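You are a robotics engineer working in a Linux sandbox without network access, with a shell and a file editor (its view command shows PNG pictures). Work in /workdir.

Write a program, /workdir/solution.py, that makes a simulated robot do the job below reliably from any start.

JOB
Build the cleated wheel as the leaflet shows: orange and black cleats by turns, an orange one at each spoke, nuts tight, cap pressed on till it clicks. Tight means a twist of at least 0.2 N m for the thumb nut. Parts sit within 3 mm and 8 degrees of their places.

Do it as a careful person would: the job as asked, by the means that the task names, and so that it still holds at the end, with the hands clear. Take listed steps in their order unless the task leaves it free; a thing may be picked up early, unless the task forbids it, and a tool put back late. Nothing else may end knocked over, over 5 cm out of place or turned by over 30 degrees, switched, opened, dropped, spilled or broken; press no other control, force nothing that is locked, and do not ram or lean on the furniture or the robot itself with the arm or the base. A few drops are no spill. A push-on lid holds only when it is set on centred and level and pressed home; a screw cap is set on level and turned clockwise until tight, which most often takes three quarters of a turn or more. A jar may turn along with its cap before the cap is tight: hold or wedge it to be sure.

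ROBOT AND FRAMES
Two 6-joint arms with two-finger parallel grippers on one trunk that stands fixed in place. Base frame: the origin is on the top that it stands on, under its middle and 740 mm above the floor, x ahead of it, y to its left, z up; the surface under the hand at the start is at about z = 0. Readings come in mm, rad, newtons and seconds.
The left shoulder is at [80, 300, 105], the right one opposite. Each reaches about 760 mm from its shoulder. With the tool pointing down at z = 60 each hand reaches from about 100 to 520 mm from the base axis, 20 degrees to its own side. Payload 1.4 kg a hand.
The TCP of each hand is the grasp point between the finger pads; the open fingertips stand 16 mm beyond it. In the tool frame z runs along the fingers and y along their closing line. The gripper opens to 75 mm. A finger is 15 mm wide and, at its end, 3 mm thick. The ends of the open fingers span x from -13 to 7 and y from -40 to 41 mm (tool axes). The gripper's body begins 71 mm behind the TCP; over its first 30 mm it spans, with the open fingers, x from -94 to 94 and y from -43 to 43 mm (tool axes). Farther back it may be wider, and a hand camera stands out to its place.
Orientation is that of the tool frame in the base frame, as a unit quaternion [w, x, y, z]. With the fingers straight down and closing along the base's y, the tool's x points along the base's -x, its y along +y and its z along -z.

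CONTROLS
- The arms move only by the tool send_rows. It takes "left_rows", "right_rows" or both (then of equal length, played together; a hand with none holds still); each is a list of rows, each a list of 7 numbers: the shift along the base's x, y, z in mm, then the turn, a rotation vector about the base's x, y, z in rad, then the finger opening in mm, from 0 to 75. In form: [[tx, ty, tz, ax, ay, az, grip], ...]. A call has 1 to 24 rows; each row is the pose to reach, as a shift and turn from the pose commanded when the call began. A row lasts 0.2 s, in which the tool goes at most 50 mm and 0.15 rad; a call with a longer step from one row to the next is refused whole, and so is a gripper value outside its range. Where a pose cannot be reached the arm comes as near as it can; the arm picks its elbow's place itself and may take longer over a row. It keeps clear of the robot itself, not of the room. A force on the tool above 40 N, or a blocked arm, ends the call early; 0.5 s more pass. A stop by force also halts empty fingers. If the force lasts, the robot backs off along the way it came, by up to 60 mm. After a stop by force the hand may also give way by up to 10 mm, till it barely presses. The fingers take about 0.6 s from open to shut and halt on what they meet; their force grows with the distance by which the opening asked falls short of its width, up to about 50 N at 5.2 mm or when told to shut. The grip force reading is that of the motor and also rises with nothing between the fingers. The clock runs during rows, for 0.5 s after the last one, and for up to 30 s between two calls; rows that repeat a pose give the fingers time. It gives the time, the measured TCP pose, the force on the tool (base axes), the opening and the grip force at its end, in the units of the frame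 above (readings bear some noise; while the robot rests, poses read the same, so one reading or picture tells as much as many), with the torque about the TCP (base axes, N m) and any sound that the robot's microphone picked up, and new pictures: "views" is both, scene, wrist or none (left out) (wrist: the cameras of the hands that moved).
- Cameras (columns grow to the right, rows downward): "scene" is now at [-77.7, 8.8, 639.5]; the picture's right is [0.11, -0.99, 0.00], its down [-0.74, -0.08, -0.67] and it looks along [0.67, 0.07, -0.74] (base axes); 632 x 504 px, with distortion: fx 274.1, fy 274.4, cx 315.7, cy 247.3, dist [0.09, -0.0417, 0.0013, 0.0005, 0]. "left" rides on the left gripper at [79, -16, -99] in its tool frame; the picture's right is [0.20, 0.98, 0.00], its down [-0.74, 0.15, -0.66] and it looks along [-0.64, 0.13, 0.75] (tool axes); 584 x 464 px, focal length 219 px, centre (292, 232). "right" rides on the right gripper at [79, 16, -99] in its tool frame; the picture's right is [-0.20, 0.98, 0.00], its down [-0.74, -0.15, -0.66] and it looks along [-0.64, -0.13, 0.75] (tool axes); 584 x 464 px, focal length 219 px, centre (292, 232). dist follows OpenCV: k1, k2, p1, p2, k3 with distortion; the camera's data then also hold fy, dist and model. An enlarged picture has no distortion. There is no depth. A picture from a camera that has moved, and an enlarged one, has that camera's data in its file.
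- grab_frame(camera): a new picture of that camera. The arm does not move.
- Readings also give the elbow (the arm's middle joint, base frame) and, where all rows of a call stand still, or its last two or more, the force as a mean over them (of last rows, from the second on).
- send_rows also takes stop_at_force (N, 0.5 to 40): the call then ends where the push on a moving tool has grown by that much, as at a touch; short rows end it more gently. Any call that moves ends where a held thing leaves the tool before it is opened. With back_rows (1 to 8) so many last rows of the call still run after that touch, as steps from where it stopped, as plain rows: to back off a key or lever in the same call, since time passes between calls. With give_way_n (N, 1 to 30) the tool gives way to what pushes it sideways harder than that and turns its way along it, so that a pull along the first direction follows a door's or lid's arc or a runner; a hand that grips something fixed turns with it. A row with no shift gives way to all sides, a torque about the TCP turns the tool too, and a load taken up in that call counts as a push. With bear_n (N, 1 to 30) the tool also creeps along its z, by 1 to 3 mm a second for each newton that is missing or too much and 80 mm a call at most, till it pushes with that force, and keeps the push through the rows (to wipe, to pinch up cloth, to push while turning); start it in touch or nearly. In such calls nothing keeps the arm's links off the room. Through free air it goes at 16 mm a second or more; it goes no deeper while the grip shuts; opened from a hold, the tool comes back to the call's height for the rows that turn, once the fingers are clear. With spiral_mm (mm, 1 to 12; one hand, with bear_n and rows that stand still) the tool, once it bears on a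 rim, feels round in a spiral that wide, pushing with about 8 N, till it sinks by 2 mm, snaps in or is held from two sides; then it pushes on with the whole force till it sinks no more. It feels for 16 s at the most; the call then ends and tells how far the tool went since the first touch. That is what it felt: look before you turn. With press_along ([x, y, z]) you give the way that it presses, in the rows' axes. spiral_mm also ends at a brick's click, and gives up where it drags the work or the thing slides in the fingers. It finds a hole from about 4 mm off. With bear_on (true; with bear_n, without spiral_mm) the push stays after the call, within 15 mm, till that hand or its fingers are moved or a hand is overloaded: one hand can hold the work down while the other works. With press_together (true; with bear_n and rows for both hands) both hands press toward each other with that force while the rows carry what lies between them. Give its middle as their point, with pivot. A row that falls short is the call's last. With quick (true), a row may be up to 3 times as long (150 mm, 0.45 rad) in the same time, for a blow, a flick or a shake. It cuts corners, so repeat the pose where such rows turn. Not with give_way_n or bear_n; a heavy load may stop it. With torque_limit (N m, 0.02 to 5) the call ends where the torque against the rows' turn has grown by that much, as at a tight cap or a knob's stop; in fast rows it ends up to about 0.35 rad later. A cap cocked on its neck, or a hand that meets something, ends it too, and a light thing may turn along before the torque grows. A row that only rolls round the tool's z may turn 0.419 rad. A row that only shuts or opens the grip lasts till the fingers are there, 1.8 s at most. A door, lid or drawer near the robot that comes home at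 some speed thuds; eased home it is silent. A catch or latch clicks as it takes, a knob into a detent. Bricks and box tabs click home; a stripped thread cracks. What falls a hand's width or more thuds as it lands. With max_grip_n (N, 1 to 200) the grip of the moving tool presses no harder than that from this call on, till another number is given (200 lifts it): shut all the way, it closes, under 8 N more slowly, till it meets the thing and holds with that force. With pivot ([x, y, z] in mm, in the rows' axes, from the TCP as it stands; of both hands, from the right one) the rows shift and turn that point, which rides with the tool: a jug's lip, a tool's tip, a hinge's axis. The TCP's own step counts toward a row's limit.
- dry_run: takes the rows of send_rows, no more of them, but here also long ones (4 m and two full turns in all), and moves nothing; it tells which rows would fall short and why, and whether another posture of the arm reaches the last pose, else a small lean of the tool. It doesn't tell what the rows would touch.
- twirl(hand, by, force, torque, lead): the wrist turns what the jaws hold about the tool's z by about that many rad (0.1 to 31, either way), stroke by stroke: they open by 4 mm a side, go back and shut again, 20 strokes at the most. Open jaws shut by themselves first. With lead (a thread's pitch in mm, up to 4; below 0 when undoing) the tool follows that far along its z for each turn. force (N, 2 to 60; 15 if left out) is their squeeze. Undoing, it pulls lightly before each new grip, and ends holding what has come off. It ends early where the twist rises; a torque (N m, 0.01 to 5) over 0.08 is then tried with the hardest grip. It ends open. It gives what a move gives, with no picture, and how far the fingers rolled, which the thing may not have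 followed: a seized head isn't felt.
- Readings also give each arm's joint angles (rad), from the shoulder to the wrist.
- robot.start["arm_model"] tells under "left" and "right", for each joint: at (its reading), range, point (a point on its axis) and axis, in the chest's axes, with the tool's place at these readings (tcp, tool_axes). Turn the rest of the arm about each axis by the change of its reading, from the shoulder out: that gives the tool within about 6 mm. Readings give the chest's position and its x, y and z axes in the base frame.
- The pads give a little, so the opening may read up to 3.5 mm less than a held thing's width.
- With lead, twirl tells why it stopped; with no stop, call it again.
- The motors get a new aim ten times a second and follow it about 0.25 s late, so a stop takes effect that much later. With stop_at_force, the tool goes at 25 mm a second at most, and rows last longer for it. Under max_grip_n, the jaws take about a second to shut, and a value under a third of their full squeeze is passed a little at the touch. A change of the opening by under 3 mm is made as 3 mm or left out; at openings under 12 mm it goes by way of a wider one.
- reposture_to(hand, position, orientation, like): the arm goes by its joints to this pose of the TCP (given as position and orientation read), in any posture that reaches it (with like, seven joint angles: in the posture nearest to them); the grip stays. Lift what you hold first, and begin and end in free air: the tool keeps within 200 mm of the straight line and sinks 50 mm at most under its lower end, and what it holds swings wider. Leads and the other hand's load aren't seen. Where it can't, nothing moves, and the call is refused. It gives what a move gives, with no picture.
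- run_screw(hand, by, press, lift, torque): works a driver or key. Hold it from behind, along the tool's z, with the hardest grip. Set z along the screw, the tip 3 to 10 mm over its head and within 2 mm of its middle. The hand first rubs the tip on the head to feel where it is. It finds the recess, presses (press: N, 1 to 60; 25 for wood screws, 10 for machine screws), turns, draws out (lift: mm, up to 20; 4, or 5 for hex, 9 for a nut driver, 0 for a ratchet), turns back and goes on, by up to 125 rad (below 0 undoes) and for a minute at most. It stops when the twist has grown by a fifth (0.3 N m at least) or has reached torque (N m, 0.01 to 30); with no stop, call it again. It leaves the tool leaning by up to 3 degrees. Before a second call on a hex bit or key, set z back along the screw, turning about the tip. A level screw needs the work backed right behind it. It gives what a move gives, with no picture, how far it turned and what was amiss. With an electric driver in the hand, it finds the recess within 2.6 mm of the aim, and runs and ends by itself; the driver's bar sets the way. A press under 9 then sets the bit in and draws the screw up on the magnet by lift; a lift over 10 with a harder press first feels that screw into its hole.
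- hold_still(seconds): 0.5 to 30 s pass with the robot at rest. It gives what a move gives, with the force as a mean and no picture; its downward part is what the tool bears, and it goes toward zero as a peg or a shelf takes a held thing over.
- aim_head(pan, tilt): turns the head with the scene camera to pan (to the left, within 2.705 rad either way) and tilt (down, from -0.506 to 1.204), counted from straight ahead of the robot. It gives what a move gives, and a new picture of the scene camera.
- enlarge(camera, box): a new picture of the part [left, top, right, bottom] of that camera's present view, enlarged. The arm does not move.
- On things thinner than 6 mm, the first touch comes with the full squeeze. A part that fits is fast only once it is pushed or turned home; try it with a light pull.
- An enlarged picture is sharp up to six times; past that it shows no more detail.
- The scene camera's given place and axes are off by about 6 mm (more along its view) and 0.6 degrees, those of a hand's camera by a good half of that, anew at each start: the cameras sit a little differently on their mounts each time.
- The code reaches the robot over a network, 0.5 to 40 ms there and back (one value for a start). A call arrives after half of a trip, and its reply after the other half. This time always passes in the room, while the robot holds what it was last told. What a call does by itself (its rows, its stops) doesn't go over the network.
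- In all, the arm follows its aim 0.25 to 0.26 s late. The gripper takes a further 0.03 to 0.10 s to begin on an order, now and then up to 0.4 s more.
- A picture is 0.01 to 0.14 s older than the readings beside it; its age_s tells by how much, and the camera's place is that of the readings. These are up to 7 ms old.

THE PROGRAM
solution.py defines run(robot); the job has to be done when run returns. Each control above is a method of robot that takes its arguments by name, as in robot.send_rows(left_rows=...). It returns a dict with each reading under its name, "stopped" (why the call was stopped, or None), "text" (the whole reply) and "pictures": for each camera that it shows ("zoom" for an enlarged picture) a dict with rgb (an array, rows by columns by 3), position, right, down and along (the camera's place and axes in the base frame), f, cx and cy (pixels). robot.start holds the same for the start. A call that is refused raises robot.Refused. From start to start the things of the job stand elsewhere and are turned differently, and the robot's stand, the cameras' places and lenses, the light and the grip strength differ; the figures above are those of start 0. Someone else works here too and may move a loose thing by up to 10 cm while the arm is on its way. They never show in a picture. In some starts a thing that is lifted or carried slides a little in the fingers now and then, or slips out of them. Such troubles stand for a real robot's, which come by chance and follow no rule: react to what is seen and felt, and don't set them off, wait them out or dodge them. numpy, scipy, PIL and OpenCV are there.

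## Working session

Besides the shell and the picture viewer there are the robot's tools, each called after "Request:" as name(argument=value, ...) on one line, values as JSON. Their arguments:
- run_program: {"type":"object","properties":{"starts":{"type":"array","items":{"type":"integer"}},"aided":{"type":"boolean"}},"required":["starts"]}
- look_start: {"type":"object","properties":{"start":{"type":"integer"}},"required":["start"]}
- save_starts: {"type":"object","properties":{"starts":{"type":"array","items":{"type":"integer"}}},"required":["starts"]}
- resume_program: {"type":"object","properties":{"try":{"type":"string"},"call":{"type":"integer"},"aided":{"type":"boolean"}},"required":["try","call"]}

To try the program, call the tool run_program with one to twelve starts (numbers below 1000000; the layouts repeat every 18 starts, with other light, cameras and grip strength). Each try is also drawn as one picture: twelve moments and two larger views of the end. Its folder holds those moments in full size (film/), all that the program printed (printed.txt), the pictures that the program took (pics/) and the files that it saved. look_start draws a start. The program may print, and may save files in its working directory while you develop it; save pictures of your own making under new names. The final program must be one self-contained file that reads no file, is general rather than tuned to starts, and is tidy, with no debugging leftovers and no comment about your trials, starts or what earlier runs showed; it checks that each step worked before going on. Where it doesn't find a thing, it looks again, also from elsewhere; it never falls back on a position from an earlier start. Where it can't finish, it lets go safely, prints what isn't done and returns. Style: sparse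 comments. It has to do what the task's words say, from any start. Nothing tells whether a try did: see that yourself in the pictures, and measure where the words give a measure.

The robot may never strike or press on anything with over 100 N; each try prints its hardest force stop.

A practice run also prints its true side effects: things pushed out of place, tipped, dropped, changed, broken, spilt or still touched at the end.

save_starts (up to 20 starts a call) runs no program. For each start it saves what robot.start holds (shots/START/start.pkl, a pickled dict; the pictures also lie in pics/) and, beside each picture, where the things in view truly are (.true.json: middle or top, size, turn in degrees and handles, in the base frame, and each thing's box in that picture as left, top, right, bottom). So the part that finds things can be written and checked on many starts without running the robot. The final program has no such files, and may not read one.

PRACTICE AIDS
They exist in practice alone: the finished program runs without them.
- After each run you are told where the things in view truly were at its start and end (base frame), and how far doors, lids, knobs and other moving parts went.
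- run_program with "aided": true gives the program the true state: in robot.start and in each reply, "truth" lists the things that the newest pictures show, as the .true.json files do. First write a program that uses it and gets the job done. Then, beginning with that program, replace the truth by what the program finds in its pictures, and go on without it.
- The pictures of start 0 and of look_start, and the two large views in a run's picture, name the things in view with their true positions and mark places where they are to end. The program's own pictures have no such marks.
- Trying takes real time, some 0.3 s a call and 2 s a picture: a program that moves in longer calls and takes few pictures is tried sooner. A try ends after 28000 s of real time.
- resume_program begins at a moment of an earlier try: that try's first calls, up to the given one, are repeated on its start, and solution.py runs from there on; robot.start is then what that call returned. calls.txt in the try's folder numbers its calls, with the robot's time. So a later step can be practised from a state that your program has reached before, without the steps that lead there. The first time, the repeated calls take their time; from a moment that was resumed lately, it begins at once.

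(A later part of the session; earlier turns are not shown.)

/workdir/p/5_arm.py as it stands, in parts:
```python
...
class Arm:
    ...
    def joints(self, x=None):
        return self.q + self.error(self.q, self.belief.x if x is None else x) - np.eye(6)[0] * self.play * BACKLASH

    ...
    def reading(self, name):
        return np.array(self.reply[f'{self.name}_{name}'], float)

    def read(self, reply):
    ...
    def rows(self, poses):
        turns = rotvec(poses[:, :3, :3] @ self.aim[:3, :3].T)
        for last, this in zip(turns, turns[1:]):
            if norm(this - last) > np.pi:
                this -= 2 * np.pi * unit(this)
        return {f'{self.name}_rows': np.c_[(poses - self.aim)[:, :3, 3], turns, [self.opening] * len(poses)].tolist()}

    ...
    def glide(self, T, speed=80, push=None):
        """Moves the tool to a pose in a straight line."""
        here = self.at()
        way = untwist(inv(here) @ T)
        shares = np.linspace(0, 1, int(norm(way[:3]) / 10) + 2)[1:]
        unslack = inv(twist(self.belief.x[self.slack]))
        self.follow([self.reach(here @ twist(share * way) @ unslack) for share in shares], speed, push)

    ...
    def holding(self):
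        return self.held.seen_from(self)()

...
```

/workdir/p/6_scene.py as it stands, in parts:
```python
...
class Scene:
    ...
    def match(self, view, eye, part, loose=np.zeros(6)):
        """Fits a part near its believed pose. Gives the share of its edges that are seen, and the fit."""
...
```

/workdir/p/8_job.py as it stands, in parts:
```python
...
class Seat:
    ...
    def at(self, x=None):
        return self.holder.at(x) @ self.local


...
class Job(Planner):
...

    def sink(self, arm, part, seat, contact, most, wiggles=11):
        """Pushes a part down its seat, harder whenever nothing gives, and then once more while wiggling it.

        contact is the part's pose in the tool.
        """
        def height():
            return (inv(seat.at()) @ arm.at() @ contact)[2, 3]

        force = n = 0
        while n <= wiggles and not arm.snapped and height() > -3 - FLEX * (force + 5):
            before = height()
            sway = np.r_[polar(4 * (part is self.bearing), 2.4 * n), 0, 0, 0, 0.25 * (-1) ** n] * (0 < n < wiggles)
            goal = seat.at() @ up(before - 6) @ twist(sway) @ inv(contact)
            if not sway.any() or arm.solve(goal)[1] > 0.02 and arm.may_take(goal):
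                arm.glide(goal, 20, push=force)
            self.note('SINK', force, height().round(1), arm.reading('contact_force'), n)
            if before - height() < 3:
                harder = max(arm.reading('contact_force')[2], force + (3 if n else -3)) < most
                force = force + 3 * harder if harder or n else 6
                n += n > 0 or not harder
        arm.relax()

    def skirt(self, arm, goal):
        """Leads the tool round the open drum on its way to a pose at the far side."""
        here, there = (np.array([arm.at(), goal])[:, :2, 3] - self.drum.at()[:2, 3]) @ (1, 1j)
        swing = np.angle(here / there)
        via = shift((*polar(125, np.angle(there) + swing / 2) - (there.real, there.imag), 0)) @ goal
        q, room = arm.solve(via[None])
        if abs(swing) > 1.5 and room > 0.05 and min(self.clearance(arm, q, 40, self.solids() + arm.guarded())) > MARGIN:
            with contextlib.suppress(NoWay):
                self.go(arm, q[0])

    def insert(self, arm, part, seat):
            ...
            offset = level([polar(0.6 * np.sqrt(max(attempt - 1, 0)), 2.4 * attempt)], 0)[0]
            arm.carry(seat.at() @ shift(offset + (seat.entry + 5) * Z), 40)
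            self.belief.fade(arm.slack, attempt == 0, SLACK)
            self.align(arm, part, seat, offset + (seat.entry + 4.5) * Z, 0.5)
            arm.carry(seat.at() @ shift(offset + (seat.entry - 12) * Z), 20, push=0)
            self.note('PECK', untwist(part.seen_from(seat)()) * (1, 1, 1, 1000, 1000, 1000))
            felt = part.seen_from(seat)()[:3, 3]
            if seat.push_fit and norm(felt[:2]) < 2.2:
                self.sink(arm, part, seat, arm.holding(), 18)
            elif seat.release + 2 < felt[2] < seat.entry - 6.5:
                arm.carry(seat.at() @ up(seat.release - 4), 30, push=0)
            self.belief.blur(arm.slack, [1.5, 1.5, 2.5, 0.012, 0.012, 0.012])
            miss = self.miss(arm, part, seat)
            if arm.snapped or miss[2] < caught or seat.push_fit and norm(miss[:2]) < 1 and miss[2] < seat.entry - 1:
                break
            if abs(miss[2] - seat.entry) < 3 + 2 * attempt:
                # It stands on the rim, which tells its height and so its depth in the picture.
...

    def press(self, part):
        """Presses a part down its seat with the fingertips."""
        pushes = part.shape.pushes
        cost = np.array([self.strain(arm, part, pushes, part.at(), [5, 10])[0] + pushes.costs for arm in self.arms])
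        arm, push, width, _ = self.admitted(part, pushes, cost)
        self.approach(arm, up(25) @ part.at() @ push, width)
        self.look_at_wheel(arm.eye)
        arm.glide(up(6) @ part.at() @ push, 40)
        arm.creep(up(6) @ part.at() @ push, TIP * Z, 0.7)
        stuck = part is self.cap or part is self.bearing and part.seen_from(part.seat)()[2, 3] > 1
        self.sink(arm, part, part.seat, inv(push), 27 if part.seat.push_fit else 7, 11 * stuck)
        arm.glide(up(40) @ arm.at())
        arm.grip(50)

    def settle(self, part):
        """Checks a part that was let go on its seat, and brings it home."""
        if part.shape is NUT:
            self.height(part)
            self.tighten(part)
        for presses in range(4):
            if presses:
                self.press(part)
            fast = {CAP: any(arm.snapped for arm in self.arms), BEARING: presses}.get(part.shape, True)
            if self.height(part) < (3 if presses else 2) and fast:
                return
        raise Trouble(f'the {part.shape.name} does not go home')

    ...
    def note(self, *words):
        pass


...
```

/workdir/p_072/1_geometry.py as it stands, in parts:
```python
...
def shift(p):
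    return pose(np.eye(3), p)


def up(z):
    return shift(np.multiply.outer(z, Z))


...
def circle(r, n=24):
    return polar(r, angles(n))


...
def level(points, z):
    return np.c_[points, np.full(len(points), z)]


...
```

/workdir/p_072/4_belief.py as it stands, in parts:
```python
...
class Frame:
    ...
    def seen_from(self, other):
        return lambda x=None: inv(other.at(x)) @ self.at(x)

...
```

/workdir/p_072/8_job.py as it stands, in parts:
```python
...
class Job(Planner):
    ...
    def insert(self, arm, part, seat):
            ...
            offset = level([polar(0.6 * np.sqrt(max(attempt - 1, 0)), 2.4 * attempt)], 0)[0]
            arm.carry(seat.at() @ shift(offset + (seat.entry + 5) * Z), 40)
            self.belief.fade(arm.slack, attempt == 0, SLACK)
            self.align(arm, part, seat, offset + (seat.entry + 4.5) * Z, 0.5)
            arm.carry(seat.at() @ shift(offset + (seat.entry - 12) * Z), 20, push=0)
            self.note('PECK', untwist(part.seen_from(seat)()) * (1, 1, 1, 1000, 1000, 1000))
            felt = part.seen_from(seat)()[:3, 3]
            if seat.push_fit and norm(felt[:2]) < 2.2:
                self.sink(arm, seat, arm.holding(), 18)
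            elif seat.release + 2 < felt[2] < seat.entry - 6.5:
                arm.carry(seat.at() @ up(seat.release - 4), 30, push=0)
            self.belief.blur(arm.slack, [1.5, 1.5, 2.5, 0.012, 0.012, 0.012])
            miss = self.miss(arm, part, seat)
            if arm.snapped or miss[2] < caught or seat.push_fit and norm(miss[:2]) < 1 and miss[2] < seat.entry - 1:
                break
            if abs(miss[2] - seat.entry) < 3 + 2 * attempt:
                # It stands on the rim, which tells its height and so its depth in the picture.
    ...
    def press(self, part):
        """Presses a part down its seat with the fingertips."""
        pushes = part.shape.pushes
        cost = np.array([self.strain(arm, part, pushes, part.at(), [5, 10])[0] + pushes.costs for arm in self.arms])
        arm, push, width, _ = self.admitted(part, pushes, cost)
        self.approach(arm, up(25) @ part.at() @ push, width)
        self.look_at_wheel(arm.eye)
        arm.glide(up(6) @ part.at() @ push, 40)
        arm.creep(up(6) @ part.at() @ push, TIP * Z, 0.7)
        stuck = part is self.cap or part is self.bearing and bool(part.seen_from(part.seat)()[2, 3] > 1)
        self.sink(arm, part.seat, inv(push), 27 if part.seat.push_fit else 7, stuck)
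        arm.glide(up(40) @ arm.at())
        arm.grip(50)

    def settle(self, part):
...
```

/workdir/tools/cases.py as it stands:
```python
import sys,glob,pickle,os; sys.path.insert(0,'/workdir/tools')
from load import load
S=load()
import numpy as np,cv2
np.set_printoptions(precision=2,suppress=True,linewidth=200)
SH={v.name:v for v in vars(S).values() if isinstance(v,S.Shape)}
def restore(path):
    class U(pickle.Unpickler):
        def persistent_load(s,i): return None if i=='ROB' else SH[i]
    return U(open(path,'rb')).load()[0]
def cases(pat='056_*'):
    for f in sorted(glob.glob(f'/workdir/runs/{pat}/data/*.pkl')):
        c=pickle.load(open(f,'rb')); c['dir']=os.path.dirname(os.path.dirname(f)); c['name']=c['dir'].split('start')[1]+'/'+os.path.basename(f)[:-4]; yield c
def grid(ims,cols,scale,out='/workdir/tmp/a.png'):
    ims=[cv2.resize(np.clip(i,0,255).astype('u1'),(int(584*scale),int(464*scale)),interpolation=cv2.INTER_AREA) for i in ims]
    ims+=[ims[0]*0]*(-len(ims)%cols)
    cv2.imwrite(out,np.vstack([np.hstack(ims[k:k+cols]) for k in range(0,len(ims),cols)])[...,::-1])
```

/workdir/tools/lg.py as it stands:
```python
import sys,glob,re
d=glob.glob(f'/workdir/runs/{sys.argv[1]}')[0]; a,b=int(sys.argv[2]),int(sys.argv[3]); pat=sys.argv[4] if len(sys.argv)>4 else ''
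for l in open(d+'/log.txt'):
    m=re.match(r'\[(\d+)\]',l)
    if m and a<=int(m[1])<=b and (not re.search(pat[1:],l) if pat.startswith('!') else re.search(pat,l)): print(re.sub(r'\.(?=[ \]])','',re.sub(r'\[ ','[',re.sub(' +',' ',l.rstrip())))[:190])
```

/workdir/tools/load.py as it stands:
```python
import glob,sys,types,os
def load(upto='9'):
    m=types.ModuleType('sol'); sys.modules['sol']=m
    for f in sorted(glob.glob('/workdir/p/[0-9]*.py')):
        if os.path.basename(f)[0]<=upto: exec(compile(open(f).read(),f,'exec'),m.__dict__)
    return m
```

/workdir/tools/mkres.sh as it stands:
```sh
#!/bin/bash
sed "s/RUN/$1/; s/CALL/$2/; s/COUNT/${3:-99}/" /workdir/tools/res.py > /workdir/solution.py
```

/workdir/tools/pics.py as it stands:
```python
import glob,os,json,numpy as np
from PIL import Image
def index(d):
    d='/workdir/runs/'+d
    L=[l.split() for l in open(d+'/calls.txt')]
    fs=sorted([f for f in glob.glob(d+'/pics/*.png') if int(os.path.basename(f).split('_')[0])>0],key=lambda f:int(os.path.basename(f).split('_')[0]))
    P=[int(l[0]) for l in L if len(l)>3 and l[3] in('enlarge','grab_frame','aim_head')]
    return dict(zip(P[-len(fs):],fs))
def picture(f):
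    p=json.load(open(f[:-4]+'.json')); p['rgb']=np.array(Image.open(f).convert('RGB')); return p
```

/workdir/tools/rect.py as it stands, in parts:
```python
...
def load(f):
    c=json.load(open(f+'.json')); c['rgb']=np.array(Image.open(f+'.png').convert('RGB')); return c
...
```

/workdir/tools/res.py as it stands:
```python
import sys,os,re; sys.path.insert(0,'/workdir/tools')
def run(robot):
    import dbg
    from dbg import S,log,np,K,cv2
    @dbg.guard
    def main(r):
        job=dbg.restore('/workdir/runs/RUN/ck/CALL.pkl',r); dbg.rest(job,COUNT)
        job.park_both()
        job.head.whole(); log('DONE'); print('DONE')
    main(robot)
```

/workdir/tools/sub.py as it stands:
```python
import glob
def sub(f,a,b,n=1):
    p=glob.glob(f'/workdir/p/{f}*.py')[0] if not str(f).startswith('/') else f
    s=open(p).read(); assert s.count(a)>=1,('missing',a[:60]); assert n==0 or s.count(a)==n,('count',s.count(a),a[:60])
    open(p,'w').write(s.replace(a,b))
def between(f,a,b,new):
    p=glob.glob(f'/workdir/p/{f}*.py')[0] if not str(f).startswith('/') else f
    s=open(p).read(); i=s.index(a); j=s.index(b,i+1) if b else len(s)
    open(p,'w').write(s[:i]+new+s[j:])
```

```bash
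cd /workdir; python3 - <<'E'
import sys; sys.path.insert(0,'tools')
from sub import *
old=open('p_072/8_job.py').read(); old=old[old.index("    def sink(self"):old.index("    def skirt(")]
between(8,"    def sink(self","    def skirt(",old)
sub(8,"self.sink(arm, part, seat, arm.holding(), 18)","self.sink(arm, seat, arm.holding(), 18)")
sub(8,"""        stuck = part is self.cap or part is self.bearing and part.seen_from(part.seat)()[2, 3] > 1
        self.sink(arm, part, part.seat, inv(push), 27 if part.seat.push_fit else 7, 11 * stuck)
""","""        proud = float(part.seen_from(part.seat)()[2, 3]) * (part is self.bearing)
        if proud > 9:
            # Dragged round under a light push, it slips off the rim of the plate's bore.
            for offset in level([(0, 0), *circle(5, 8), (0, 0)], -5):
                arm.glide(shift(offset) @ part.at() @ push, 20, push=0)
                self.note('STIR', (inv(part.seat.at()) @ arm.at() @ inv(push))[:3, 3].round(1), arm.reading('contact_force'))
        self.sink(arm, part.seat, inv(push), 27 if part.seat.push_fit else 7, part is self.cap or proud > 1)
""")
E
grep -n "def level\|def circle" -A2 p/1_geometry.py; bash tools/mkres.sh 079_start242 1479 1
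```

```text
87:def circle(r, n=24):
88-    return polar(r, angles(n))
89-
--
103:def level(points, z):
104-    return np.c_[points, np.full(len(points), z)]
105-
```

Request:
resume_program(try="079_start242", call=1479)

```text
start 242: the program ran to its end; ended at 1930 s after 278 calls; force stops 0; side effects: none; picture: runs/083_start242/film.png
truly, at the start (base frame, mm): wheel drum middle [223.0, 218.0, 23.0], turned -88.0 degrees; tall cleat middle [205.0, -206.0, 27.0], turned -89.0 degrees; low cleat middle [206.0, -306.0, 27.0], turned -89.0 degrees; tall cleat middle [205.0, -256.0, 27.0], turned -89.0 degrees; low cleat middle [206.0, -356.0, 27.0], turned -89.0 degrees; tall cleat middle [255.0, -206.0, 27.0], turned -89.0 degrees; low cleat middle [256.0, -306.0, 27.0], turned -89.0 degrees; tall cleat middle [255.0, -256.0, 27.0], turned -89.0 degrees; low cleat middle [256.0, -356.0, 27.0], turned -89.0 degrees; tall cleat middle [305.0, -205.0, 27.0], turned -89.0 degrees; low cleat middle [306.0, -305.0, 27.0], turned -89.0 degrees; tall cleat middle [305.0, -255.0, 27.0], turned -89.0 degrees; low cleat middle [306.0, -355.0, 27.0], turned -89.0 degrees; clamp plate middle [389.0, 438.0, 8.0], turned -83.0 degrees; flanged bearing middle [448.0, 328.0, 11.0], turned -118.0 degrees; thumb nut middle [385.0, -366.0, 13.0], turned -56.0 degrees
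truly, at the end (base frame, mm): wheel drum middle [275.0, -75.0, 58.0], turned 151.0 degrees; tall cleat middle [235.0, -8.0, 58.0], turned 121.0 degrees; low cleat middle [209.0, -38.0, 58.0], turned 152.0 degrees; tall cleat middle [197.0, -76.0, 58.0], turned -178.0 degrees; low cleat middle [340.0, -37.0, 58.0], turned 30.0 degrees; tall cleat middle [353.0, -74.0, 58.0], turned 0.0 degrees; low cleat middle [210.0, -114.0, 58.0], turned -149.0 degrees; tall cleat middle [314.0, -7.0, 58.0], turned 60.0 degrees; low cleat middle [274.0, 0.0, 58.0], turned 93.0 degrees; tall cleat middle [315.0, -143.0, 58.0], turned -59.0 degrees; low cleat middle [275.0, -150.0, 58.0], turned -90.0 degrees; tall cleat middle [237.0, -143.0, 58.0], turned -119.0 degrees; low cleat middle [340.0, -112.0, 58.0], turned -30.0 degrees; clamp plate middle [275.0, -75.0, 89.0], turned 150.0 degrees; flanged bearing middle [275.0, -75.0, 96.0], turned 142.0 degrees; thumb nut middle [299.0, -117.0, 98.0], turned -13.0 degrees
DONE
```

```bash
cd /workdir; python3 tools/lg.py 083_start242 900 2400 "PLAN|TROUBLE|PECK|STIR|RIM|SEATED|send_rows" | cut -c1-170 | head -60; bash tools/mkres.sh 068_start124 907 1
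```

```text
[1485] PLAN bearing 1.73 left 2 20.0 [0 0 50 0 0 20]
[1517] PECK [0.41 -0.14 31.83 3.7 -11.75 0.29]
[1553] SEATED [0.31 0.02 10.92 -0.23 0.54 -0 ]
[1558] PLAN bearing 0.64 right 0 0.0 [0 0 50 0 0 20]
[1564] STIR [-1.7 -0.6 11.6] [-0.9 1.4 5.2]
[1565] STIR [-1.2 0.9 11.1] [-2.3 0.8 3.7]
[1566] STIR [-2.2 1.7 11.2] [-1.4 -1.3 1.3]
[1567] STIR [-2.6 0.4 11 ] [-0.1 -0.1 2.6]
[1568] STIR [-2.9 0.3 11.3] [0.4 -0.5 5.2]
[1569] STIR [-2.9 0.5 11.7] [-0.1 0 2.9]
[1570] STIR [-2.4 0.5 11.3] [0 1 5.6]
[1571] STIR [-2 0.6 11.2] [-1.1 1.1 6.1]
[1572] STIR [-1.1 2.4 11.2] [-2.3 0.7 3.1]
[1573] STIR [-1.9 2 11.1] [-0.6 0.4 4.7]
[1601] SEATED [0.36 0.01 10.89 -0.04 0.55 -0.01]
[1604] PLAN bearing 0.63 right 0 0.0 [0 0 50 0 0 20]
[1613] STIR [-0.5 1 11.1] [-0.6 1 3.4]
[1614] STIR [-1.1 1.5 11 ] [-3.7 -0.8 3.4]
[1615] STIR [-2.3 2.6 10.9] [-2.1 -2.1 2.4]
[1616] STIR [-3 1.4 10.9] [-1.1 -0.5 6 ]
[1617] STIR [-3.6 0.6 11.3] [1.1 0.1 1.2]
[1618] STIR [-1.9 -0.4 11.2] [0.3 0.1 1.1]
[1619] STIR [-1.9 -0.2 10.9] [-0.9 0.5 5.3]
[1620] STIR [-1.8 -0 10.8] [-0.9 1.3 5.9]
[1621] STIR [0.1 3.1 11.1] [-2.2 1 3.1]
[1622] STIR [-0.5 2.4 10.6] [-0.7 0.2 2.4]
[1650] SEATED [0.4 0 11.09 0.26 0.69 -0.01]
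[1653] PLAN bearing 0.64 right 0 0.0 [0 0 50 0 0 20]
[1661] STIR [-0.5 -0.1 11.2] [-1.6 -0.5 5.5]
[1662] STIR [-0.4 1.5 11 ] [-2 0 3.4]
[1663] STIR [-2 2.5 10.9] [-1.2 -1.6 2.1]
[1664] STIR [-4.7 3.1 11.2] [0.4 -0.2 4.6]
[1665] STIR [-6 1.1 11.4] [1.4 1 1.6]
[1666] STIR [-4.3 0.8 11.4] [0.3 0.8 2.9]
[1667] STIR [-4.1 0.7 11.2] [0.5 1.7 4.9]
[1668] STIR [-2.7 2.3 11.2] [-1.4 1.7 2.9]
[1669] STIR [-0.8 4 11.1] [-2.5 0.1 3.3]
[1670] STIR [-1.2 3.3 11 ] [0.7 1 3.6]
[1699] SEATED [0.43 -0 11.04 0.43 0.82 -0.01]
[1699] TROUBLE the bearing does not go home
[1705] SEATED [0.36 -0.11 10.65 0.51 1.15 -0.01]
[1708] PLAN bearing 0.63 right 0 0.0 [0 0 50 0 0 20]
[1714] STIR [-0 -0.1 11.3] [0 -0.5 5.5]
[1715] STIR [0.6 0.4 10.8] [-1.3 -0.9 4.3]
[1716] STIR [-0.5 -0.4 10.5] [-1.1 -1.8 4.5]
[1717] STIR [-0.6 -0.6 10.6] [0.4 -3.4 8.2]
[1718] STIR [-1.8 -0.8 11.4] [1.6 -0.7 5.1]
[1719] STIR [-1.9 -1.1 11.3] [0.6 -0.6 3.3]
[1720] STIR [-0.7 -0.9 11.1] [0.8 0.8 4.3]
[1721] STIR [0.7 -0.6 10.5] [-0.8 -0.1 2.7]
[1722] STIR [0.9 0.6 10.6] [-1 -0.2 0.7]
[1723] STIR [0 -0.1 10.5] [-0.5 -1.7 4.9]
[1752] SEATED [0.28 -0.17 0.12 0.48 1.24 -0 ]
```

Request:
resume_program(try="068_start124", call=907)

```text
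start 124: the program ran to its end; ended at 1263 s after 308 calls; force stops 0; side effects: none; picture: runs/084_start124/film.png
truly, at the start (base frame, mm): wheel drum middle [274.0, 223.0, 23.0], turned -103.0 degrees; tall cleat middle [236.0, -192.0, 27.0], turned -90.0 degrees; low cleat middle [236.0, -292.0, 27.0], turned -90.0 degrees; tall cleat middle [236.0, -242.0, 27.0], turned -90.0 degrees; low cleat middle [236.0, -342.0, 27.0], turned -90.0 degrees; tall cleat middle [286.0, -192.0, 27.0], turned -90.0 degrees; low cleat middle [286.0, -292.0, 27.0], turned -90.0 degrees; tall cleat middle [286.0, -242.0, 27.0], turned -90.0 degrees; low cleat middle [286.0, -342.0, 27.0], turned -90.0 degrees; tall cleat middle [336.0, -192.0, 27.0], turned -90.0 degrees; low cleat middle [336.0, -292.0, 27.0], turned -90.0 degrees; tall cleat middle [336.0, -242.0, 27.0], turned -90.0 degrees; low cleat middle [336.0, -342.0, 27.0], turned -90.0 degrees; clamp plate middle [254.0, 463.0, 8.0], turned -80.0 degrees; flanged bearing middle [309.0, 340.0, 11.0], turned -96.0 degrees; thumb nut middle [282.0, -443.0, 13.0], turned -106.0 degrees
truly, at the end (base frame, mm): wheel drum middle [275.0, -75.0, 58.0], turned -90.0 degrees; tall cleat middle [315.0, -8.0, 58.0], turned 59.0 degrees; low cleat middle [209.0, -113.0, 58.0], turned -150.0 degrees; tall cleat middle [196.0, -75.0, 58.0], turned -180.0 degrees; low cleat middle [275.0, -150.0, 58.0], turned -90.0 degrees; tall cleat middle [236.0, -143.0, 58.0], turned -118.0 degrees; low cleat middle [275.0, -1.0, 58.0], turned 90.0 degrees; tall cleat middle [236.0, -8.0, 58.0], turned 121.0 degrees; low cleat middle [210.0, -38.0, 58.0], turned 151.0 degrees; tall cleat middle [313.0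, -144.0, 58.0], turned -64.0 degrees; clamp plate middle [275.0, -75.0, 89.0], turned 150.0 degrees; flanged bearing middle [275.0, -75.0, 96.0], turned 127.0 degrees; thumb nut middle [299.0, -33.0, 98.0], turned 172.0 degrees; thumb nut middle [227.0, -75.0, 98.0], turned -175.0 degrees; thumb nut middle [299.0, -117.0, 98.0], turned -39.0 degrees; hub cap middle [347.0, 102.0, 8.0], turned -103.0 degrees
DONE
```

```bash
cd /workdir; python3 tools/lg.py 084_start124 900 2400 "PLAN|TROUBLE|PECK|STIR|RIM|SEATED|send_rows" | cut -c1-170 | head -60; cp safe_072.py solution.py
```

```text
[913] PLAN bearing 1.79 left 2 20.0 [0 0 50 0 0 20]
[959] PECK [0.44 -0.31 32.55 10.02 -14.21 -1.74]
[996] SEATED [0.06 -0.25 10.31 0.29 -0.19 -0.01]
[1001] PLAN bearing 0.52 right 0 0.0 [0 0 50 0 0 20]
[1006] STIR [-1 -0.7 10.9] [1.3 -0.7 8.3]
[1007] STIR [0 0.1 10.3] [-1.3 -0.1 3.7]
[1008] STIR [-2 0.3 10.8] [-1.2 -2.2 3.4]
[1009] STIR [-2.6 -0.1 10.9] [1.4 -2 8.2]
[1010] STIR [-2.9 -0.2 11.2] [1.5 -1 4.9]
[1011] STIR [-3.6 -0.7 11.7] [1.7 -0.5 3.6]
[1012] STIR [-2 -0.9 11.1] [0.5 -0.3 3.9]
[1013] STIR [-1.3 0.2 11.1] [-0.8 0.9 2.1]
[1014] STIR [-0.5 1 10.8] [-0.4 -0.2 1.3]
[1015] STIR [-1.6 0.4 10.6] [0 -1.9 5.5]
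[1047] SEATED [0.04 -0.34 10.84 0.65 0.29 0 ]
[1050] PLAN bearing 0.52 right 0 0.0 [0 0 50 0 0 20]
[1059] STIR [-0.9 -0.7 11.8] [0.3 -0.5 4.2]
[1060] STIR [-0.4 1.3 10.9] [-2 -1.5 2.3]
[1061] STIR [-1.7 0.6 10.9] [-1.2 -0.6 2.4]
[1062] STIR [-2.1 0.6 10.9] [0.2 -2 6.4]
[1063] STIR [-3.6 -1.1 11.8] [1.5 -1.5 4.2]
[1064] STIR [-3.5 -1.1 11.8] [1.3 0 2.9]
[1065] STIR [-2.3 -1.7 11.2] [1.2 1.4 3.1]
[1066] STIR [-0.6 -1 10.9] [-0.9 0.4 1.2]
[1067] STIR [-0.2 0.5 11 ] [-2.9 -0.7 1.6]
[1068] STIR [-1 0.5 10.8] [0 -1.9 6.8]
[1096] SEATED [0.04 -0.37 10.82 0.87 0.72 0.01]
[1099] PLAN bearing 0.52 right 0 0.0 [0 0 50 0 0 20]
[1107] STIR [-0.4 0.4 11.5] [-0.1 0.5 3 ]
[1108] STIR [-0.4 0 10.7] [-2 -1.1 3.4]
[1109] STIR [-2 1.4 10.6] [-2 -1.5 2.6]
[1110] STIR [-2.5 0.7 10.8] [0.9 -2.3 5.5]
[1111] STIR [-4.5 -1 11.4] [0.7 0 0.8]
[1112] STIR [-3.8 -1.7 11 ] [1.1 0.1 4 ]
[1113] STIR [-2.3 -1.5 11.1] [0.6 0.4 1.9]
[1114] STIR [-0.2 -0.2 10.8] [-2.3 1.8 1 ]
[1115] STIR [0.4 0.5 10.7] [-1.7 -1.3 1.6]
[1116] STIR [-0.9 -0.7 10.6] [0.8 -1.5 7.1]
[1147] SEATED [0.02 -0.43 10.84 1.19 1.24 0.02]
[1147] TROUBLE the bearing does not go home
[1153] SEATED [-0 -0.47 10.93 1.59 1.53 0.03]
[1156] PLAN bearing 0.52 right 0 0.0 [0 0 50 0 0 20]
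[1162] STIR [-0.1 0.1 11.2] [-0.1 0.6 3.8]
[1163] STIR [0.1 0.2 10.6] [-2.7 -1.1 2.8]
[1164] STIR [-1.4 1.1 11.3] [-2.3 -2 2.2]
[1165] STIR [-2.1 0.3 11 ] [-0.2 -0.8 3.7]
[1166] STIR [-2.8 -0.1 11.3] [1 0.3 2.4]
[1167] STIR [-2.5 -0.4 11.1] [0.4 1.6 2.8]
[1168] STIR [-1.7 -0.9 10.8] [0.1 1.3 4.7]
[1169] STIR [-0.9 -0.9 10.5] [-2.1 1.1 4.1]
[1170] STIR [-0.1 2 11 ] [-0.5 -0.2 0.6]
[1171] STIR [-1.2 1.2 10.6] [-0.6 0.7 4.6]
[1209] SEATED [0.09 -0.36 0.26 1.65 1.45 0.03]
```

```bash
cd /workdir; python3 - <<'E'
import pickle,re,numpy as np
np.set_printoptions(precision=3,suppress=True,linewidth=200)
for d in '068_start124 082_start124 084_start124 079_start242 081_start242 083_start242 071_start138 059_start101 055_start19 071_start120'.split():
    L=open(f'runs/{d}/log.txt').read().split('\n'); R={r[0]:r for r in pickle.load(open(f'runs/{d}/rows.pkl','rb'))}
    print(d); on=False; first=None
    for l in L:
        if 'PLAN bearing' in l: on=True; first=None
        if 'PLAN cap' in l: on=False
        if on and 'SINK 6' in l and first is None: first=int(l[1:l.index(']')])
        if on and 'SEATED' in l and first:
            r=R[first]; print('  ',first,r[1],r[4],'F',r[9],'M',r[10],'->',l.split('[')[2].split()[:3]); first=None
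E
```

```text
068_start124
   953 left [ 1.032  0.488  1.169  1.157  1.465 -0.266] F [ 0.2 -0.9  7. ] M [ 0.   -0.01 -0.02] -> ['0.16', '-0.3', '10.63']
   1007 right [0.707 0.033 1.753 1.351 1.566 1.747] F [ 0.1 -0.4 11.4] M [-0.17  0.09  0.  ] -> ['0.1', '-0.36', '10.75']
   1047 right [0.71  0.026 1.763 1.346 1.564 1.748] F [-0.4 -1.9 11.2] M [-0.07 -0.01  0.03] -> ['0.1', '-0.4', '10.74']
   1087 right [0.707 0.03  1.758 1.348 1.564 1.747] F [ 0.4 -0.8 10. ] M [-0.14  0.1   0.04] -> ['0.07', '-0.45', '10.79']
   1132 right [ 1.006  0.057  1.729  1.355  1.559 -1.617] F [-1.2 -0.1 11.2] M [-0.06  0.08 -0.02] -> ['0.14', '-0.37', '0.07']
082_start124
   947 left [ 1.027  0.487  1.17   1.159  1.461 -0.267] F [0.  1.8 7. ] M [-0.01 -0.04  0.  ] -> ['-0.06', '-0.39', '10.86']
   1000 right [0.709 0.031 1.756 1.347 1.566 1.749] F [ 0.1 -0.6 11.9] M [-0.17  0.13  0.03] -> ['-0.07', '-0.44', '10.93']
   1041 right [0.703 0.027 1.761 1.344 1.564 1.748] F [-0.3  0.   9.9] M [-0.16  0.13  0.01] -> ['-0.13', '-0.5', '0.63']
084_start124
   962 left [ 1.03   0.488  1.175  1.154  1.464 -0.259] F [-0.3  1.8  6.3] M [-0.03 -0.03 -0.02] -> ['0.06', '-0.25', '10.31']
   1018 right [0.706 0.031 1.756 1.349 1.562 1.747] F [-0.3 -0.9 11.7] M [-0.14  0.15  0.02] -> ['0.04', '-0.34', '10.84']
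   1071 right [0.706 0.028 1.761 1.345 1.56  1.745] F [ 0.8 -0.1 12.6] M [-0.15  0.17  0.  ] -> ['0.04', '-0.37', '10.82']
   1119 right [0.706 0.029 1.761 1.348 1.559 1.747] F [ 0.1 -2.  13. ] M [-0.12  0.08  0.02] -> ['0.02', '-0.43', '10.84']
   1174 right [ 1.006  0.053  1.732  1.345  1.561 -1.615] F [-0.8  1.3 11. ] M [-0.05  0.08 -0.01] -> ['0.09', '-0.36', '0.26']
079_start242
   1525 left [ 1.057  0.467  1.181  1.171  1.457 -0.24 ] F [-0.1  1.9  5.1] M [-0.01  0.03 -0.04] -> ['0.28', '-0.01', '11.25']
   1577 right [ 0.937  0.04   1.758  1.342  1.549 -1.94 ] F [-2.1  0.9  9.9] M [-0.14  0.11  0.01] -> ['0.32', '-0.02', '10.97']
   1611 right [ 0.938  0.038  1.762  1.34   1.551 -1.942] F [-1.6  1.1 11. ] M [-0.17  0.    0.  ] -> ['0.38', '-0.02', '11.05']
   1647 right [ 0.936  0.033  1.767  1.332  1.549 -1.942] F [-1.3 -0.3 11. ] M [-0.16 -0.01 -0.01] -> ['0.42', '-0.04', '11.01']
   1691 right [0.654 0.08  1.724 1.344 1.558 1.706] F [ 0.3 -1.4 10.6] M [-0.11  0.07  0.05] -> ['0.34', '-0.14', '10.43']
   1731 right [0.658 0.08  1.724 1.343 1.558 1.704] F [ 0.  -1.6 10. ] M [-0.03 -0.06 -0.02] -> ['0.3', '-0.18', '0.37']
081_start242
   1536 left [ 1.059  0.461  1.183  1.169  1.46  -0.237] F [0.1 1.  8.1] M [0.01 0.03 0.02] -> ['0.19', '-0.21', '11.18']
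   1586 right [ 0.937  0.04   1.758  1.337  1.551 -1.937] F [-2.3  1.4 10.3] M [-0.16  0.09 -0.04] -> ['0.24', '-0.2', '10.66']
   1628 right [ 0.939  0.043  1.758  1.345  1.556 -1.943] F [-1.6  1.1 11.4] M [-0.16 -0.01 -0.02] -> ['0.27', '-0.21', '10.64']
   1664 right [ 0.936  0.037  1.763  1.339  1.553 -1.943] F [-1.5  1.2 12. ] M [-0.19  0.01 -0.08] -> ['0.28', '-0.21', '10.58']
   1708 right [0.654 0.086 1.719 1.349 1.558 1.703] F [ 0.  -1.4 11.6] M [-0.1   0.    0.01] -> ['0.25', '-0.19', '0.35']
083_start242
   1520 left [ 1.061  0.502  1.102  1.237  1.466 -0.24 ] F [ 0.6 -0.7  8. ] M [-0.04  0.03 -0.02] -> ['0.31', '0.02', '10.92']
   1576 right [ 0.938  0.038  1.762  1.334  1.556 -1.941] F [-1.   1.4 12. ] M [-0.15  0.1  -0.02] -> ['0.36', '0.01', '10.89']
   1625 right [ 0.934  0.039  1.762  1.335  1.56  -1.945] F [-0.4  0.1 11.7] M [-0.15  0.11  0.01] -> ['0.4', '0.', '11.09']
   1673 right [ 0.935  0.04   1.762  1.333  1.563 -1.943] F [-0.2  1.  11.2] M [-0.06  0.08  0.01] -> ['0.43', '-0.', '11.04']
   1726 right [0.653 0.079 1.724 1.344 1.558 1.698] F [ 1.7 -0.9 13. ] M [-0.09  0.1  -0.02] -> ['0.28', '-0.17', '0.12']
071_start138
   1024 left [1.038 0.486 1.172 1.146 1.64  0.237] F [-1.9  0.6  6.9] M [-0.03  0.    0.  ] -> ['0.13', '0.31', '10.6']
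   1083 right [ 0.987  0.049  1.745  1.341  1.567 -1.905] F [-2.  -0.1 12.3] M [-0.11  0.13  0.03] -> ['0.18', '0.27', '10.05']
   1125 right [0.69  0.074 1.724 1.338 1.547 1.731] F [ 0.3 -2.2 11.5] M [-0.09  0.03  0.  ] -> ['0.21', '0.2', '10.31']
   1166 right [0.69  0.076 1.721 1.34  1.549 1.732] F [ 0.7 -2.4 12.2] M [-0.04 -0.03  0.02] -> ['0.16', '0.25', '0.4']
059_start101
   990 right [ 0.068 -0.133  1.943  1.29   1.414  1.911] F [-0.6 -2.3  8.9] M [-0.02  0.02  0.  ] -> ['-0.08', '-0.11', '9.97']
   1026 right [0.161 0.008 1.809 1.335 1.567 1.474] F [-1.2  0.3  9.9] M [ 0.02 -0.1   0.01] -> ['-0.17', '-0.18', '10.07']
   1066 right [0.161 0.006 1.81  1.336 1.57  1.478] F [ 1.8  0.2 11.4] M [-0.08  0.14 -0.01] -> ['-0.21', '-0.18', '0.16']
055_start19
   2012 left [ 1.023  0.527  1.099  1.188  1.456 -0.275] F [-0.7  1.7  7.1] M [-0.01 -0.04  0.04] -> ['-0.43', '0.16', '10.62']
   2060 right [0.685 0.053 1.738 1.349 1.558 1.738] F [-0.6  0.8  8.6] M [-0.14  0.1  -0.02] -> ['-0.46', '0.01', '10.24']
   2100 right [0.684 0.055 1.737 1.351 1.56  1.737] F [ 0.6 -1.8 12. ] M [-0.05 -0.07  0.05] -> ['-0.46', '-0.13', '0.61']
   2143 right [ 0.979  0.072  1.753  1.313  1.553 -1.629] F [-1.8  1.3 10.7] M [-0.18  0.09 -0.01] -> ['-0.46', '-0.11', '-0.54']
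071_start120
   1288 left [ 1.026  0.526  1.101  1.196  1.553 -0.018] F [ 0.7 -0.4  7.1] M [ 0.01 -0.01 -0.02] -> ['-0.26', '0.27', '10.34']
   1339 right [ 0.977  0.051  1.739  1.346  1.55  -1.912] F [-2.5 -0.8 10.7] M [-0.08  0.08  0.03] -> ['-0.16', '0.39', '7.53']
   1375 right [0.698 0.083 1.724 1.336 1.558 1.73 ] F [ 1.4 -1.9 11.7] M [-0.04  0.04  0.02] -> ['-0.35', '0.19', '0.12']
```

```bash
cd /workdir; python3 - <<'E'
import sys; sys.path.insert(0,'tools')
from pics import *
from cases import grid
import cv2
ix=index('084_start124'); ks=sorted(ix); print(ks[:3],ks[-3:])
L=open('runs/084_start124/log.txt').read().split('\n')
import re
ims=[]
for l in L:
    m=re.match(r'\[(\d+)\]\s+match#(\d+) (\w+) bearing\s+sup',l)
    if m and int(m[1])>990: print(l[:120]); ims.append(cv2.imread(f'runs/084_start124/ov/{int(m[2]):03d}.jpg')[...,::-1])
grid(ims[:12],4,0.7)
E
```

```text
[907, 916, 918] [1208, 1209, 1215]
[991]   match#24 left bearing  sup 0.13 col 0.51 n 152 chi 8.2 [ 1.2  0.4 -2.2  4.8 -8.1 -0.2]
[995]   match#27 left bearing  sup 0.82 col 0.77 n 158 chi 8.2 [-0.2 -0.8 10.4  1.   0.2 -0. ]
[996]   match#29 scene bearing  sup 0.79 col 0.82 n 171 chi 3.5 [-0.5  0.2  1.5 -0.5 -0.7 -0. ]
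[1046]   match#33 right bearing  sup 0.83 col 0.94 n 177 chi 0.3 [-0.1 -0.3  0.5  1.2  1.2 -0. ]
[1047]   match#35 scene bearing  sup 0.80 col 0.79 n 187 chi 0.2 [-0.3 -1.2  2.1  0.7  1.2  0. ]
[1095]   match#39 right bearing  sup 0.83 col 0.94 n 177 chi 0.2 [-0.1 -0.2  0.   0.9  1.4 -0. ]
[1096]   match#41 scene bearing  sup 0.80 col 0.78 n 186 chi 0.2 [-0.4 -1.9  2.9  0.4  0.7  0. ]
[1146]   match#45 right bearing  sup 0.83 col 0.94 n 177 chi 0.5 [ 0.  -0.2 -0.3  1.3  1.7 -0. ]
[1147]   match#47 scene bearing  sup 0.80 col 0.80 n 188 chi 0.2 [-0.3 -1.1  1.8  0.7  1.   0. ]
[1152]   match#50 right bearing  sup 0.80 col 0.98 n 170 chi 0.4 [ 0.2 -0.1 -0.4  1.3  0.6 -0. ]
[1153]   match#52 scene bearing  sup 0.80 col 0.78 n 189 chi 0.1 [-0.1 -0.5  0.8  1.   1.   0. ]
[1208]   match#56 right bearing  sup 0.77 col 0.96 n 182 chi 10.5 [  0.7   0.4 -10.    0.7   0.9  -0. ]
[1209]   match#58 scene bearing  sup 0.15 col 0.92 n 114 chi 1.2 [-2.3 -9.7 14.7 -0.2  0.   0. ]
```

View /workdir/tmp/a.png

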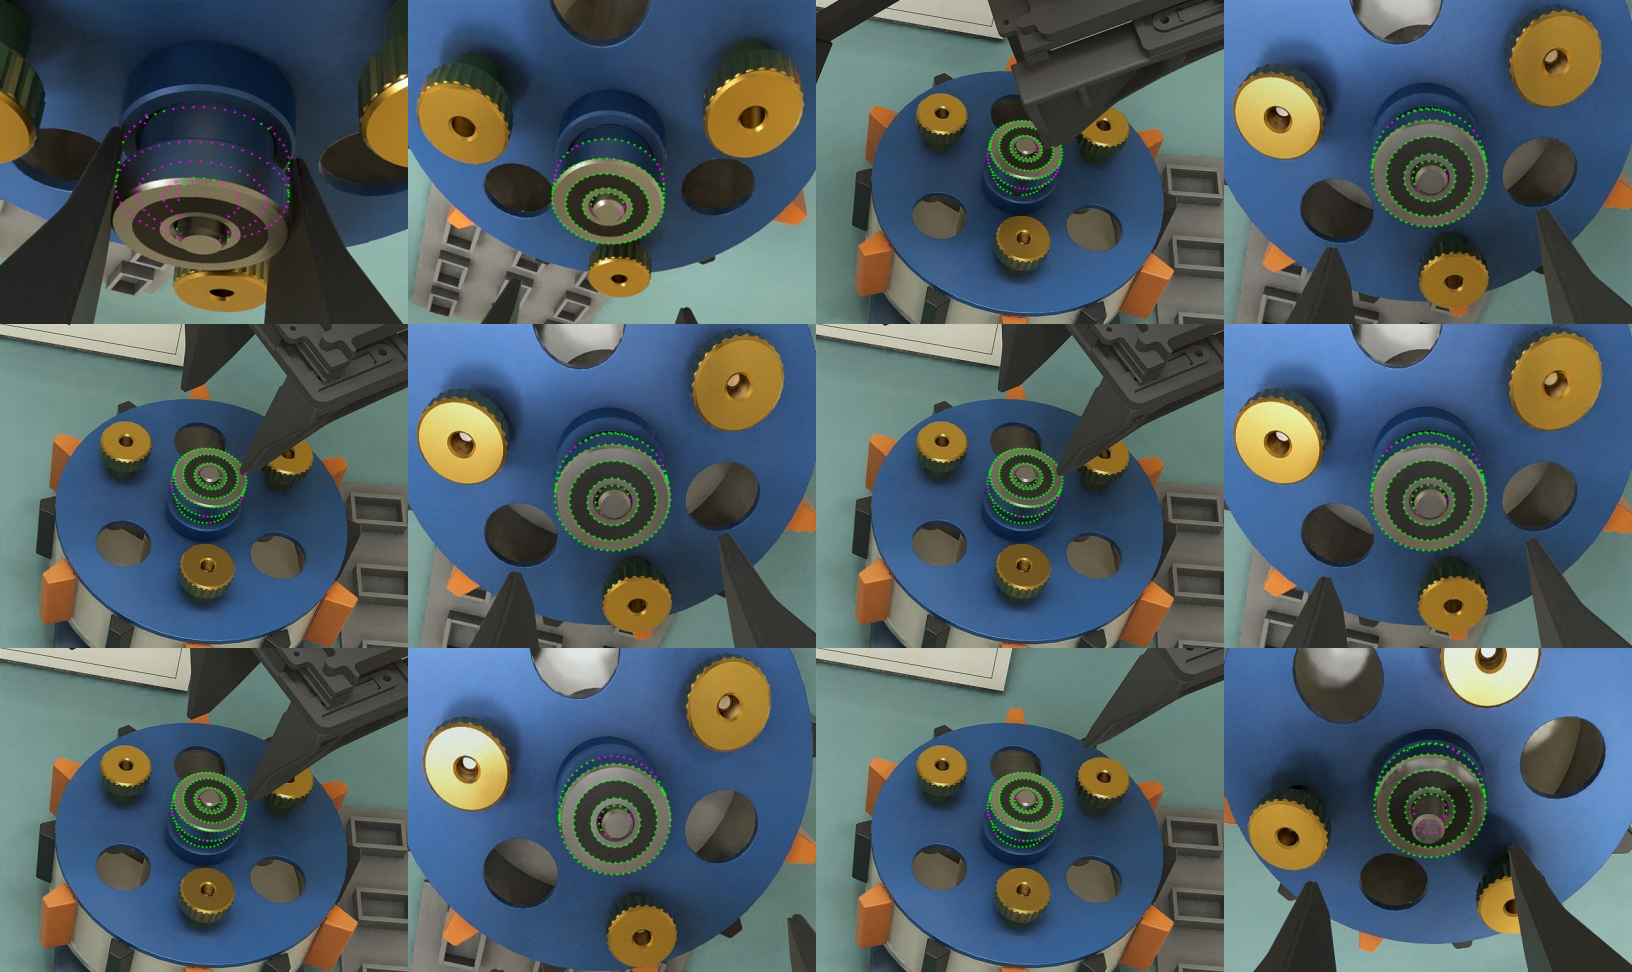

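```bash
cd /workdir; python3 - <<'E'
import sys; sys.path.insert(0,'tools')
from sub import *
old=open('p_072/8_job.py').read(); old=old[old.index("    def press(self"):old.index("    def settle(")]
cur=open('p/8_job.py').read(); cur=cur[cur.index("    def press(self"):cur.index("    def settle(")]
between(8,"        proud = float(","        arm.glide(up(40) @ arm.at())","""        stuck = part is self.cap or part is self.bearing and bool(part.seen_from(part.seat)()[2, 3] > 1)
        if stuck:
            arm.mishaps.append(arm.joints())  # so that a further press comes from another side
        self.sink(arm, part.seat, inv(push), 27 if part.seat.push_fit else 7, stuck)
""")
E
sed -n '/def press/,/def back_off/p' p/8_job.py; bash tools/mkres.sh 079_start242 1479 1
```

```text
    def press(self, part):
        """Presses a part down its seat with the fingertips."""
        pushes = part.shape.pushes
        cost = np.array([self.strain(arm, part, pushes, part.at(), [5, 10])[0] + pushes.costs for arm in self.arms])
        arm, push, width, _ = self.admitted(part, pushes, cost)
        self.approach(arm, up(25) @ part.at() @ push, width)
        self.look_at_wheel(arm.eye)
        arm.glide(up(6) @ part.at() @ push, 40)
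        arm.creep(up(6) @ part.at() @ push, TIP * Z, 0.7)
        stuck = part is self.cap or part is self.bearing and bool(part.seen_from(part.seat)()[2, 3] > 1)
        if stuck:
            arm.mishaps.append(arm.joints())  # so that a further press comes from another side
        self.sink(arm, part.seat, inv(push), 27 if part.seat.push_fit else 7, stuck)
        arm.glide(up(40) @ arm.at())
        arm.grip(50)

    def settle(self, part):
        """Checks a part that was let go on its seat, and brings it home."""
        if part.shape is NUT:
            self.height(part)
            self.tighten(part)
        for presses in range(4):
            if presses:
                self.press(part)
            fast = {CAP: any(arm.snapped for arm in self.arms), BEARING: presses}.get(part.shape, True)
            if self.height(part) < (3 if presses else 2) and fast:
                return
        raise Trouble(f'the {part.shape.name} does not go home')

    def back_off(self, part, seat):
```

Request:
resume_program(try="079_start242", call=1479)

```text
start 242: the program ran to its end; ended at 1911 s after 263 calls; force stops 0; side effects: none; picture: runs/085_start242/film.png
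truly, at the start (base frame, mm): wheel drum middle [223.0, 218.0, 23.0], turned -88.0 degrees; tall cleat middle [205.0, -206.0, 27.0], turned -89.0 degrees; low cleat middle [206.0, -306.0, 27.0], turned -89.0 degrees; tall cleat middle [205.0, -256.0, 27.0], turned -89.0 degrees; low cleat middle [206.0, -356.0, 27.0], turned -89.0 degrees; tall cleat middle [255.0, -206.0, 27.0], turned -89.0 degrees; low cleat middle [256.0, -306.0, 27.0], turned -89.0 degrees; tall cleat middle [255.0, -256.0, 27.0], turned -89.0 degrees; low cleat middle [256.0, -356.0, 27.0], turned -89.0 degrees; tall cleat middle [305.0, -205.0, 27.0], turned -89.0 degrees; low cleat middle [306.0, -305.0, 27.0], turned -89.0 degrees; tall cleat middle [305.0, -255.0, 27.0], turned -89.0 degrees; low cleat middle [306.0, -355.0, 27.0], turned -89.0 degrees; clamp plate middle [389.0, 438.0, 8.0], turned -83.0 degrees; flanged bearing middle [448.0, 328.0, 11.0], turned -118.0 degrees; thumb nut middle [385.0, -366.0, 13.0], turned -56.0 degrees
truly, at the end (base frame, mm): wheel drum middle [275.0, -75.0, 58.0], turned 151.0 degrees; tall cleat middle [235.0, -8.0, 58.0], turned 121.0 degrees; low cleat middle [209.0, -38.0, 58.0], turned 152.0 degrees; tall cleat middle [197.0, -76.0, 58.0], turned -178.0 degrees; low cleat middle [340.0, -37.0, 58.0], turned 30.0 degrees; tall cleat middle [353.0, -74.0, 58.0], turned 0.0 degrees; low cleat middle [210.0, -114.0, 58.0], turned -149.0 degrees; tall cleat middle [314.0, -7.0, 58.0], turned 60.0 degrees; low cleat middle [274.0, 0.0, 58.0], turned 93.0 degrees; tall cleat middle [315.0, -143.0, 58.0], turned -59.0 degrees; low cleat middle [275.0, -150.0, 58.0], turned -90.0 degrees; tall cleat middle [237.0, -143.0, 58.0], turned -119.0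 degrees; low cleat middle [340.0, -112.0, 58.0], turned -30.0 degrees; clamp plate middle [275.0, -75.0, 89.0], turned 150.0 degrees; flanged bearing middle [275.0, -75.0, 96.0], turned 144.0 degrees; thumb nut middle [299.0, -117.0, 98.0], turned -13.0 degrees
DONE
```

```bash
cd /workdir; python3 tools/lg.py 085_start242 900 2400 "PLAN|TROUBLE|PECK|STIR|RIM|SEATED|send_rows" | cut -c1-170 | head -60; bash tools/mkres.sh 068_start124 907 1
```

```text
[1485] PLAN bearing 1.73 left 2 20.0 [0 0 50 0 0 20]
[1524] PECK [0.57 0.21 31.6 7.35 -15.66 -2.37]
[1561] SEATED [0.24 -0.05 10.9 0.37 0.19 0.01]
[1566] PLAN bearing 0.63 right 0 0.0 [0 0 50 0 0 20]
[1600] SEATED [0.29 -0.05 10.71 0.48 0.31 0.01]
[1603] PLAN bearing 0.64 right 0 0.0 [0 0 50 0 0 20]
[1639] SEATED [0.25 -0.11 10.7 0.49 0.71 0.01]
[1642] PLAN bearing 0.69 right 0 0.0 [0 0 50 0 0 20]
[1684] SEATED [0.27 -0.15 10.41 0.38 0.83 0 ]
[1684] TROUBLE the bearing does not go home
[1690] SEATED [0.29 -0.13 10.56 0.69 1.04 0.01]
[1693] PLAN bearing 0.71 right 0 0.0 [0 0 50 0 0 20]
[1737] SEATED [0.28 -0.16 0.39 0.42 1.15 0.02]
```

Request:
resume_program(try="068_start124", call=907)

```text
start 124: the program ran to its end; ended at 1130 s after 178 calls; force stops 0; side effects: none; picture: runs/086_start124/film.png
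truly, at the start (base frame, mm): wheel drum middle [274.0, 223.0, 23.0], turned -103.0 degrees; tall cleat middle [236.0, -192.0, 27.0], turned -90.0 degrees; low cleat middle [236.0, -292.0, 27.0], turned -90.0 degrees; tall cleat middle [236.0, -242.0, 27.0], turned -90.0 degrees; low cleat middle [236.0, -342.0, 27.0], turned -90.0 degrees; tall cleat middle [286.0, -192.0, 27.0], turned -90.0 degrees; low cleat middle [286.0, -292.0, 27.0], turned -90.0 degrees; tall cleat middle [286.0, -242.0, 27.0], turned -90.0 degrees; low cleat middle [286.0, -342.0, 27.0], turned -90.0 degrees; tall cleat middle [336.0, -192.0, 27.0], turned -90.0 degrees; low cleat middle [336.0, -292.0, 27.0], turned -90.0 degrees; tall cleat middle [336.0, -242.0, 27.0], turned -90.0 degrees; low cleat middle [336.0, -342.0, 27.0], turned -90.0 degrees; clamp plate middle [254.0, 463.0, 8.0], turned -80.0 degrees; flanged bearing middle [309.0, 340.0, 11.0], turned -96.0 degrees; thumb nut middle [282.0, -443.0, 13.0], turned -106.0 degrees
truly, at the end (base frame, mm): wheel drum middle [275.0, -75.0, 58.0], turned -90.0 degrees; tall cleat middle [315.0, -8.0, 58.0], turned 59.0 degrees; low cleat middle [209.0, -113.0, 58.0], turned -150.0 degrees; tall cleat middle [196.0, -75.0, 58.0], turned -180.0 degrees; low cleat middle [275.0, -150.0, 58.0], turned -90.0 degrees; tall cleat middle [236.0, -143.0, 58.0], turned -118.0 degrees; low cleat middle [275.0, -1.0, 58.0], turned 90.0 degrees; tall cleat middle [236.0, -8.0, 58.0], turned 121.0 degrees; low cleat middle [210.0, -38.0, 58.0], turned 151.0 degrees; tall cleat middle [313.0, -144.0, 58.0], turned -64.0 degrees; clamp plate middle [275.0, -75.0, 89.0], turned 150.0 degrees; flanged bearing middle [275.0, -75.0, 96.0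], turned 129.0 degrees; thumb nut middle [299.0, -33.0, 98.0], turned 172.0 degrees; thumb nut middle [227.0, -75.0, 98.0], turned -175.0 degrees; thumb nut middle [299.0, -117.0, 98.0], turned -40.0 degrees; hub cap middle [347.0, 102.0, 8.0], turned -103.0 degrees
DONE
```

```bash
cd /workdir; python3 tools/lg.py 086_start124 900 2400 "PLAN|TROUBLE|PECK|STIR|RIM|SEATED|send_rows" | cut -c1-170 | head -60; cp safe_072.py solution.py; cat tools/build.py; cat tools/full.py; cat tools/fl.sh
```

```text
[913] PLAN bearing 1.79 left 2 20.0 [0 0 50 0 0 20]
[952] PECK [0.45 -0.54 32.03 9.32 -15.2 0.95]
[988] SEATED [0.12 -0.37 10.86 0.89 -0.22 0.01]
[993] PLAN bearing 0.52 right 0 0.0 [0 0 50 0 0 20]
[1035] SEATED [0.07 -0.43 10.93 1.19 0.12 0.02]
[1038] PLAN bearing 0.52 right 0 0.0 [0 0 50 0 0 20]
[1079] SEATED [0.25 -0.2 0.39 1.02 0.11 0.02]
import glob,re
s='\n\n\n'.join(open(f).read().strip('\n') for f in sorted(glob.glob('/workdir/p/[0-9]*.py')))+'\n'
s=s.replace("\n    def note(self, *words):\n        pass\n","")
s=re.sub(r"(?m)^ *self\.note\(.*\n","",s)
s=re.sub(r"(?m)^ *self\.coloured = .*\n","",s)
compile(s,'solution.py','exec')
assert 'note(' not in s
open('/workdir/solution.py','w').write(s); print(len(s.split('\n')),'lines')
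import sys; sys.path.insert(0,'/workdir/tools')
def run(robot):
    import dbg
    @dbg.guard
    def main(r):
        dbg.S.run(r); dbg.log('DONE')
    main(robot)
#!/bin/bash
cp /workdir/safe_072.py /workdir/solution.py
for d in /workdir/runs/$1_*; do grep "TROUBLE\|HULL\|SHOVE\|DROP\|FOUND\|PLAN\|PICK\|SETD\|no drop\|KNOCK\|Error" $d/log.txt | cut -c1-170; grep -c dry_run $d/log.txt; done
```

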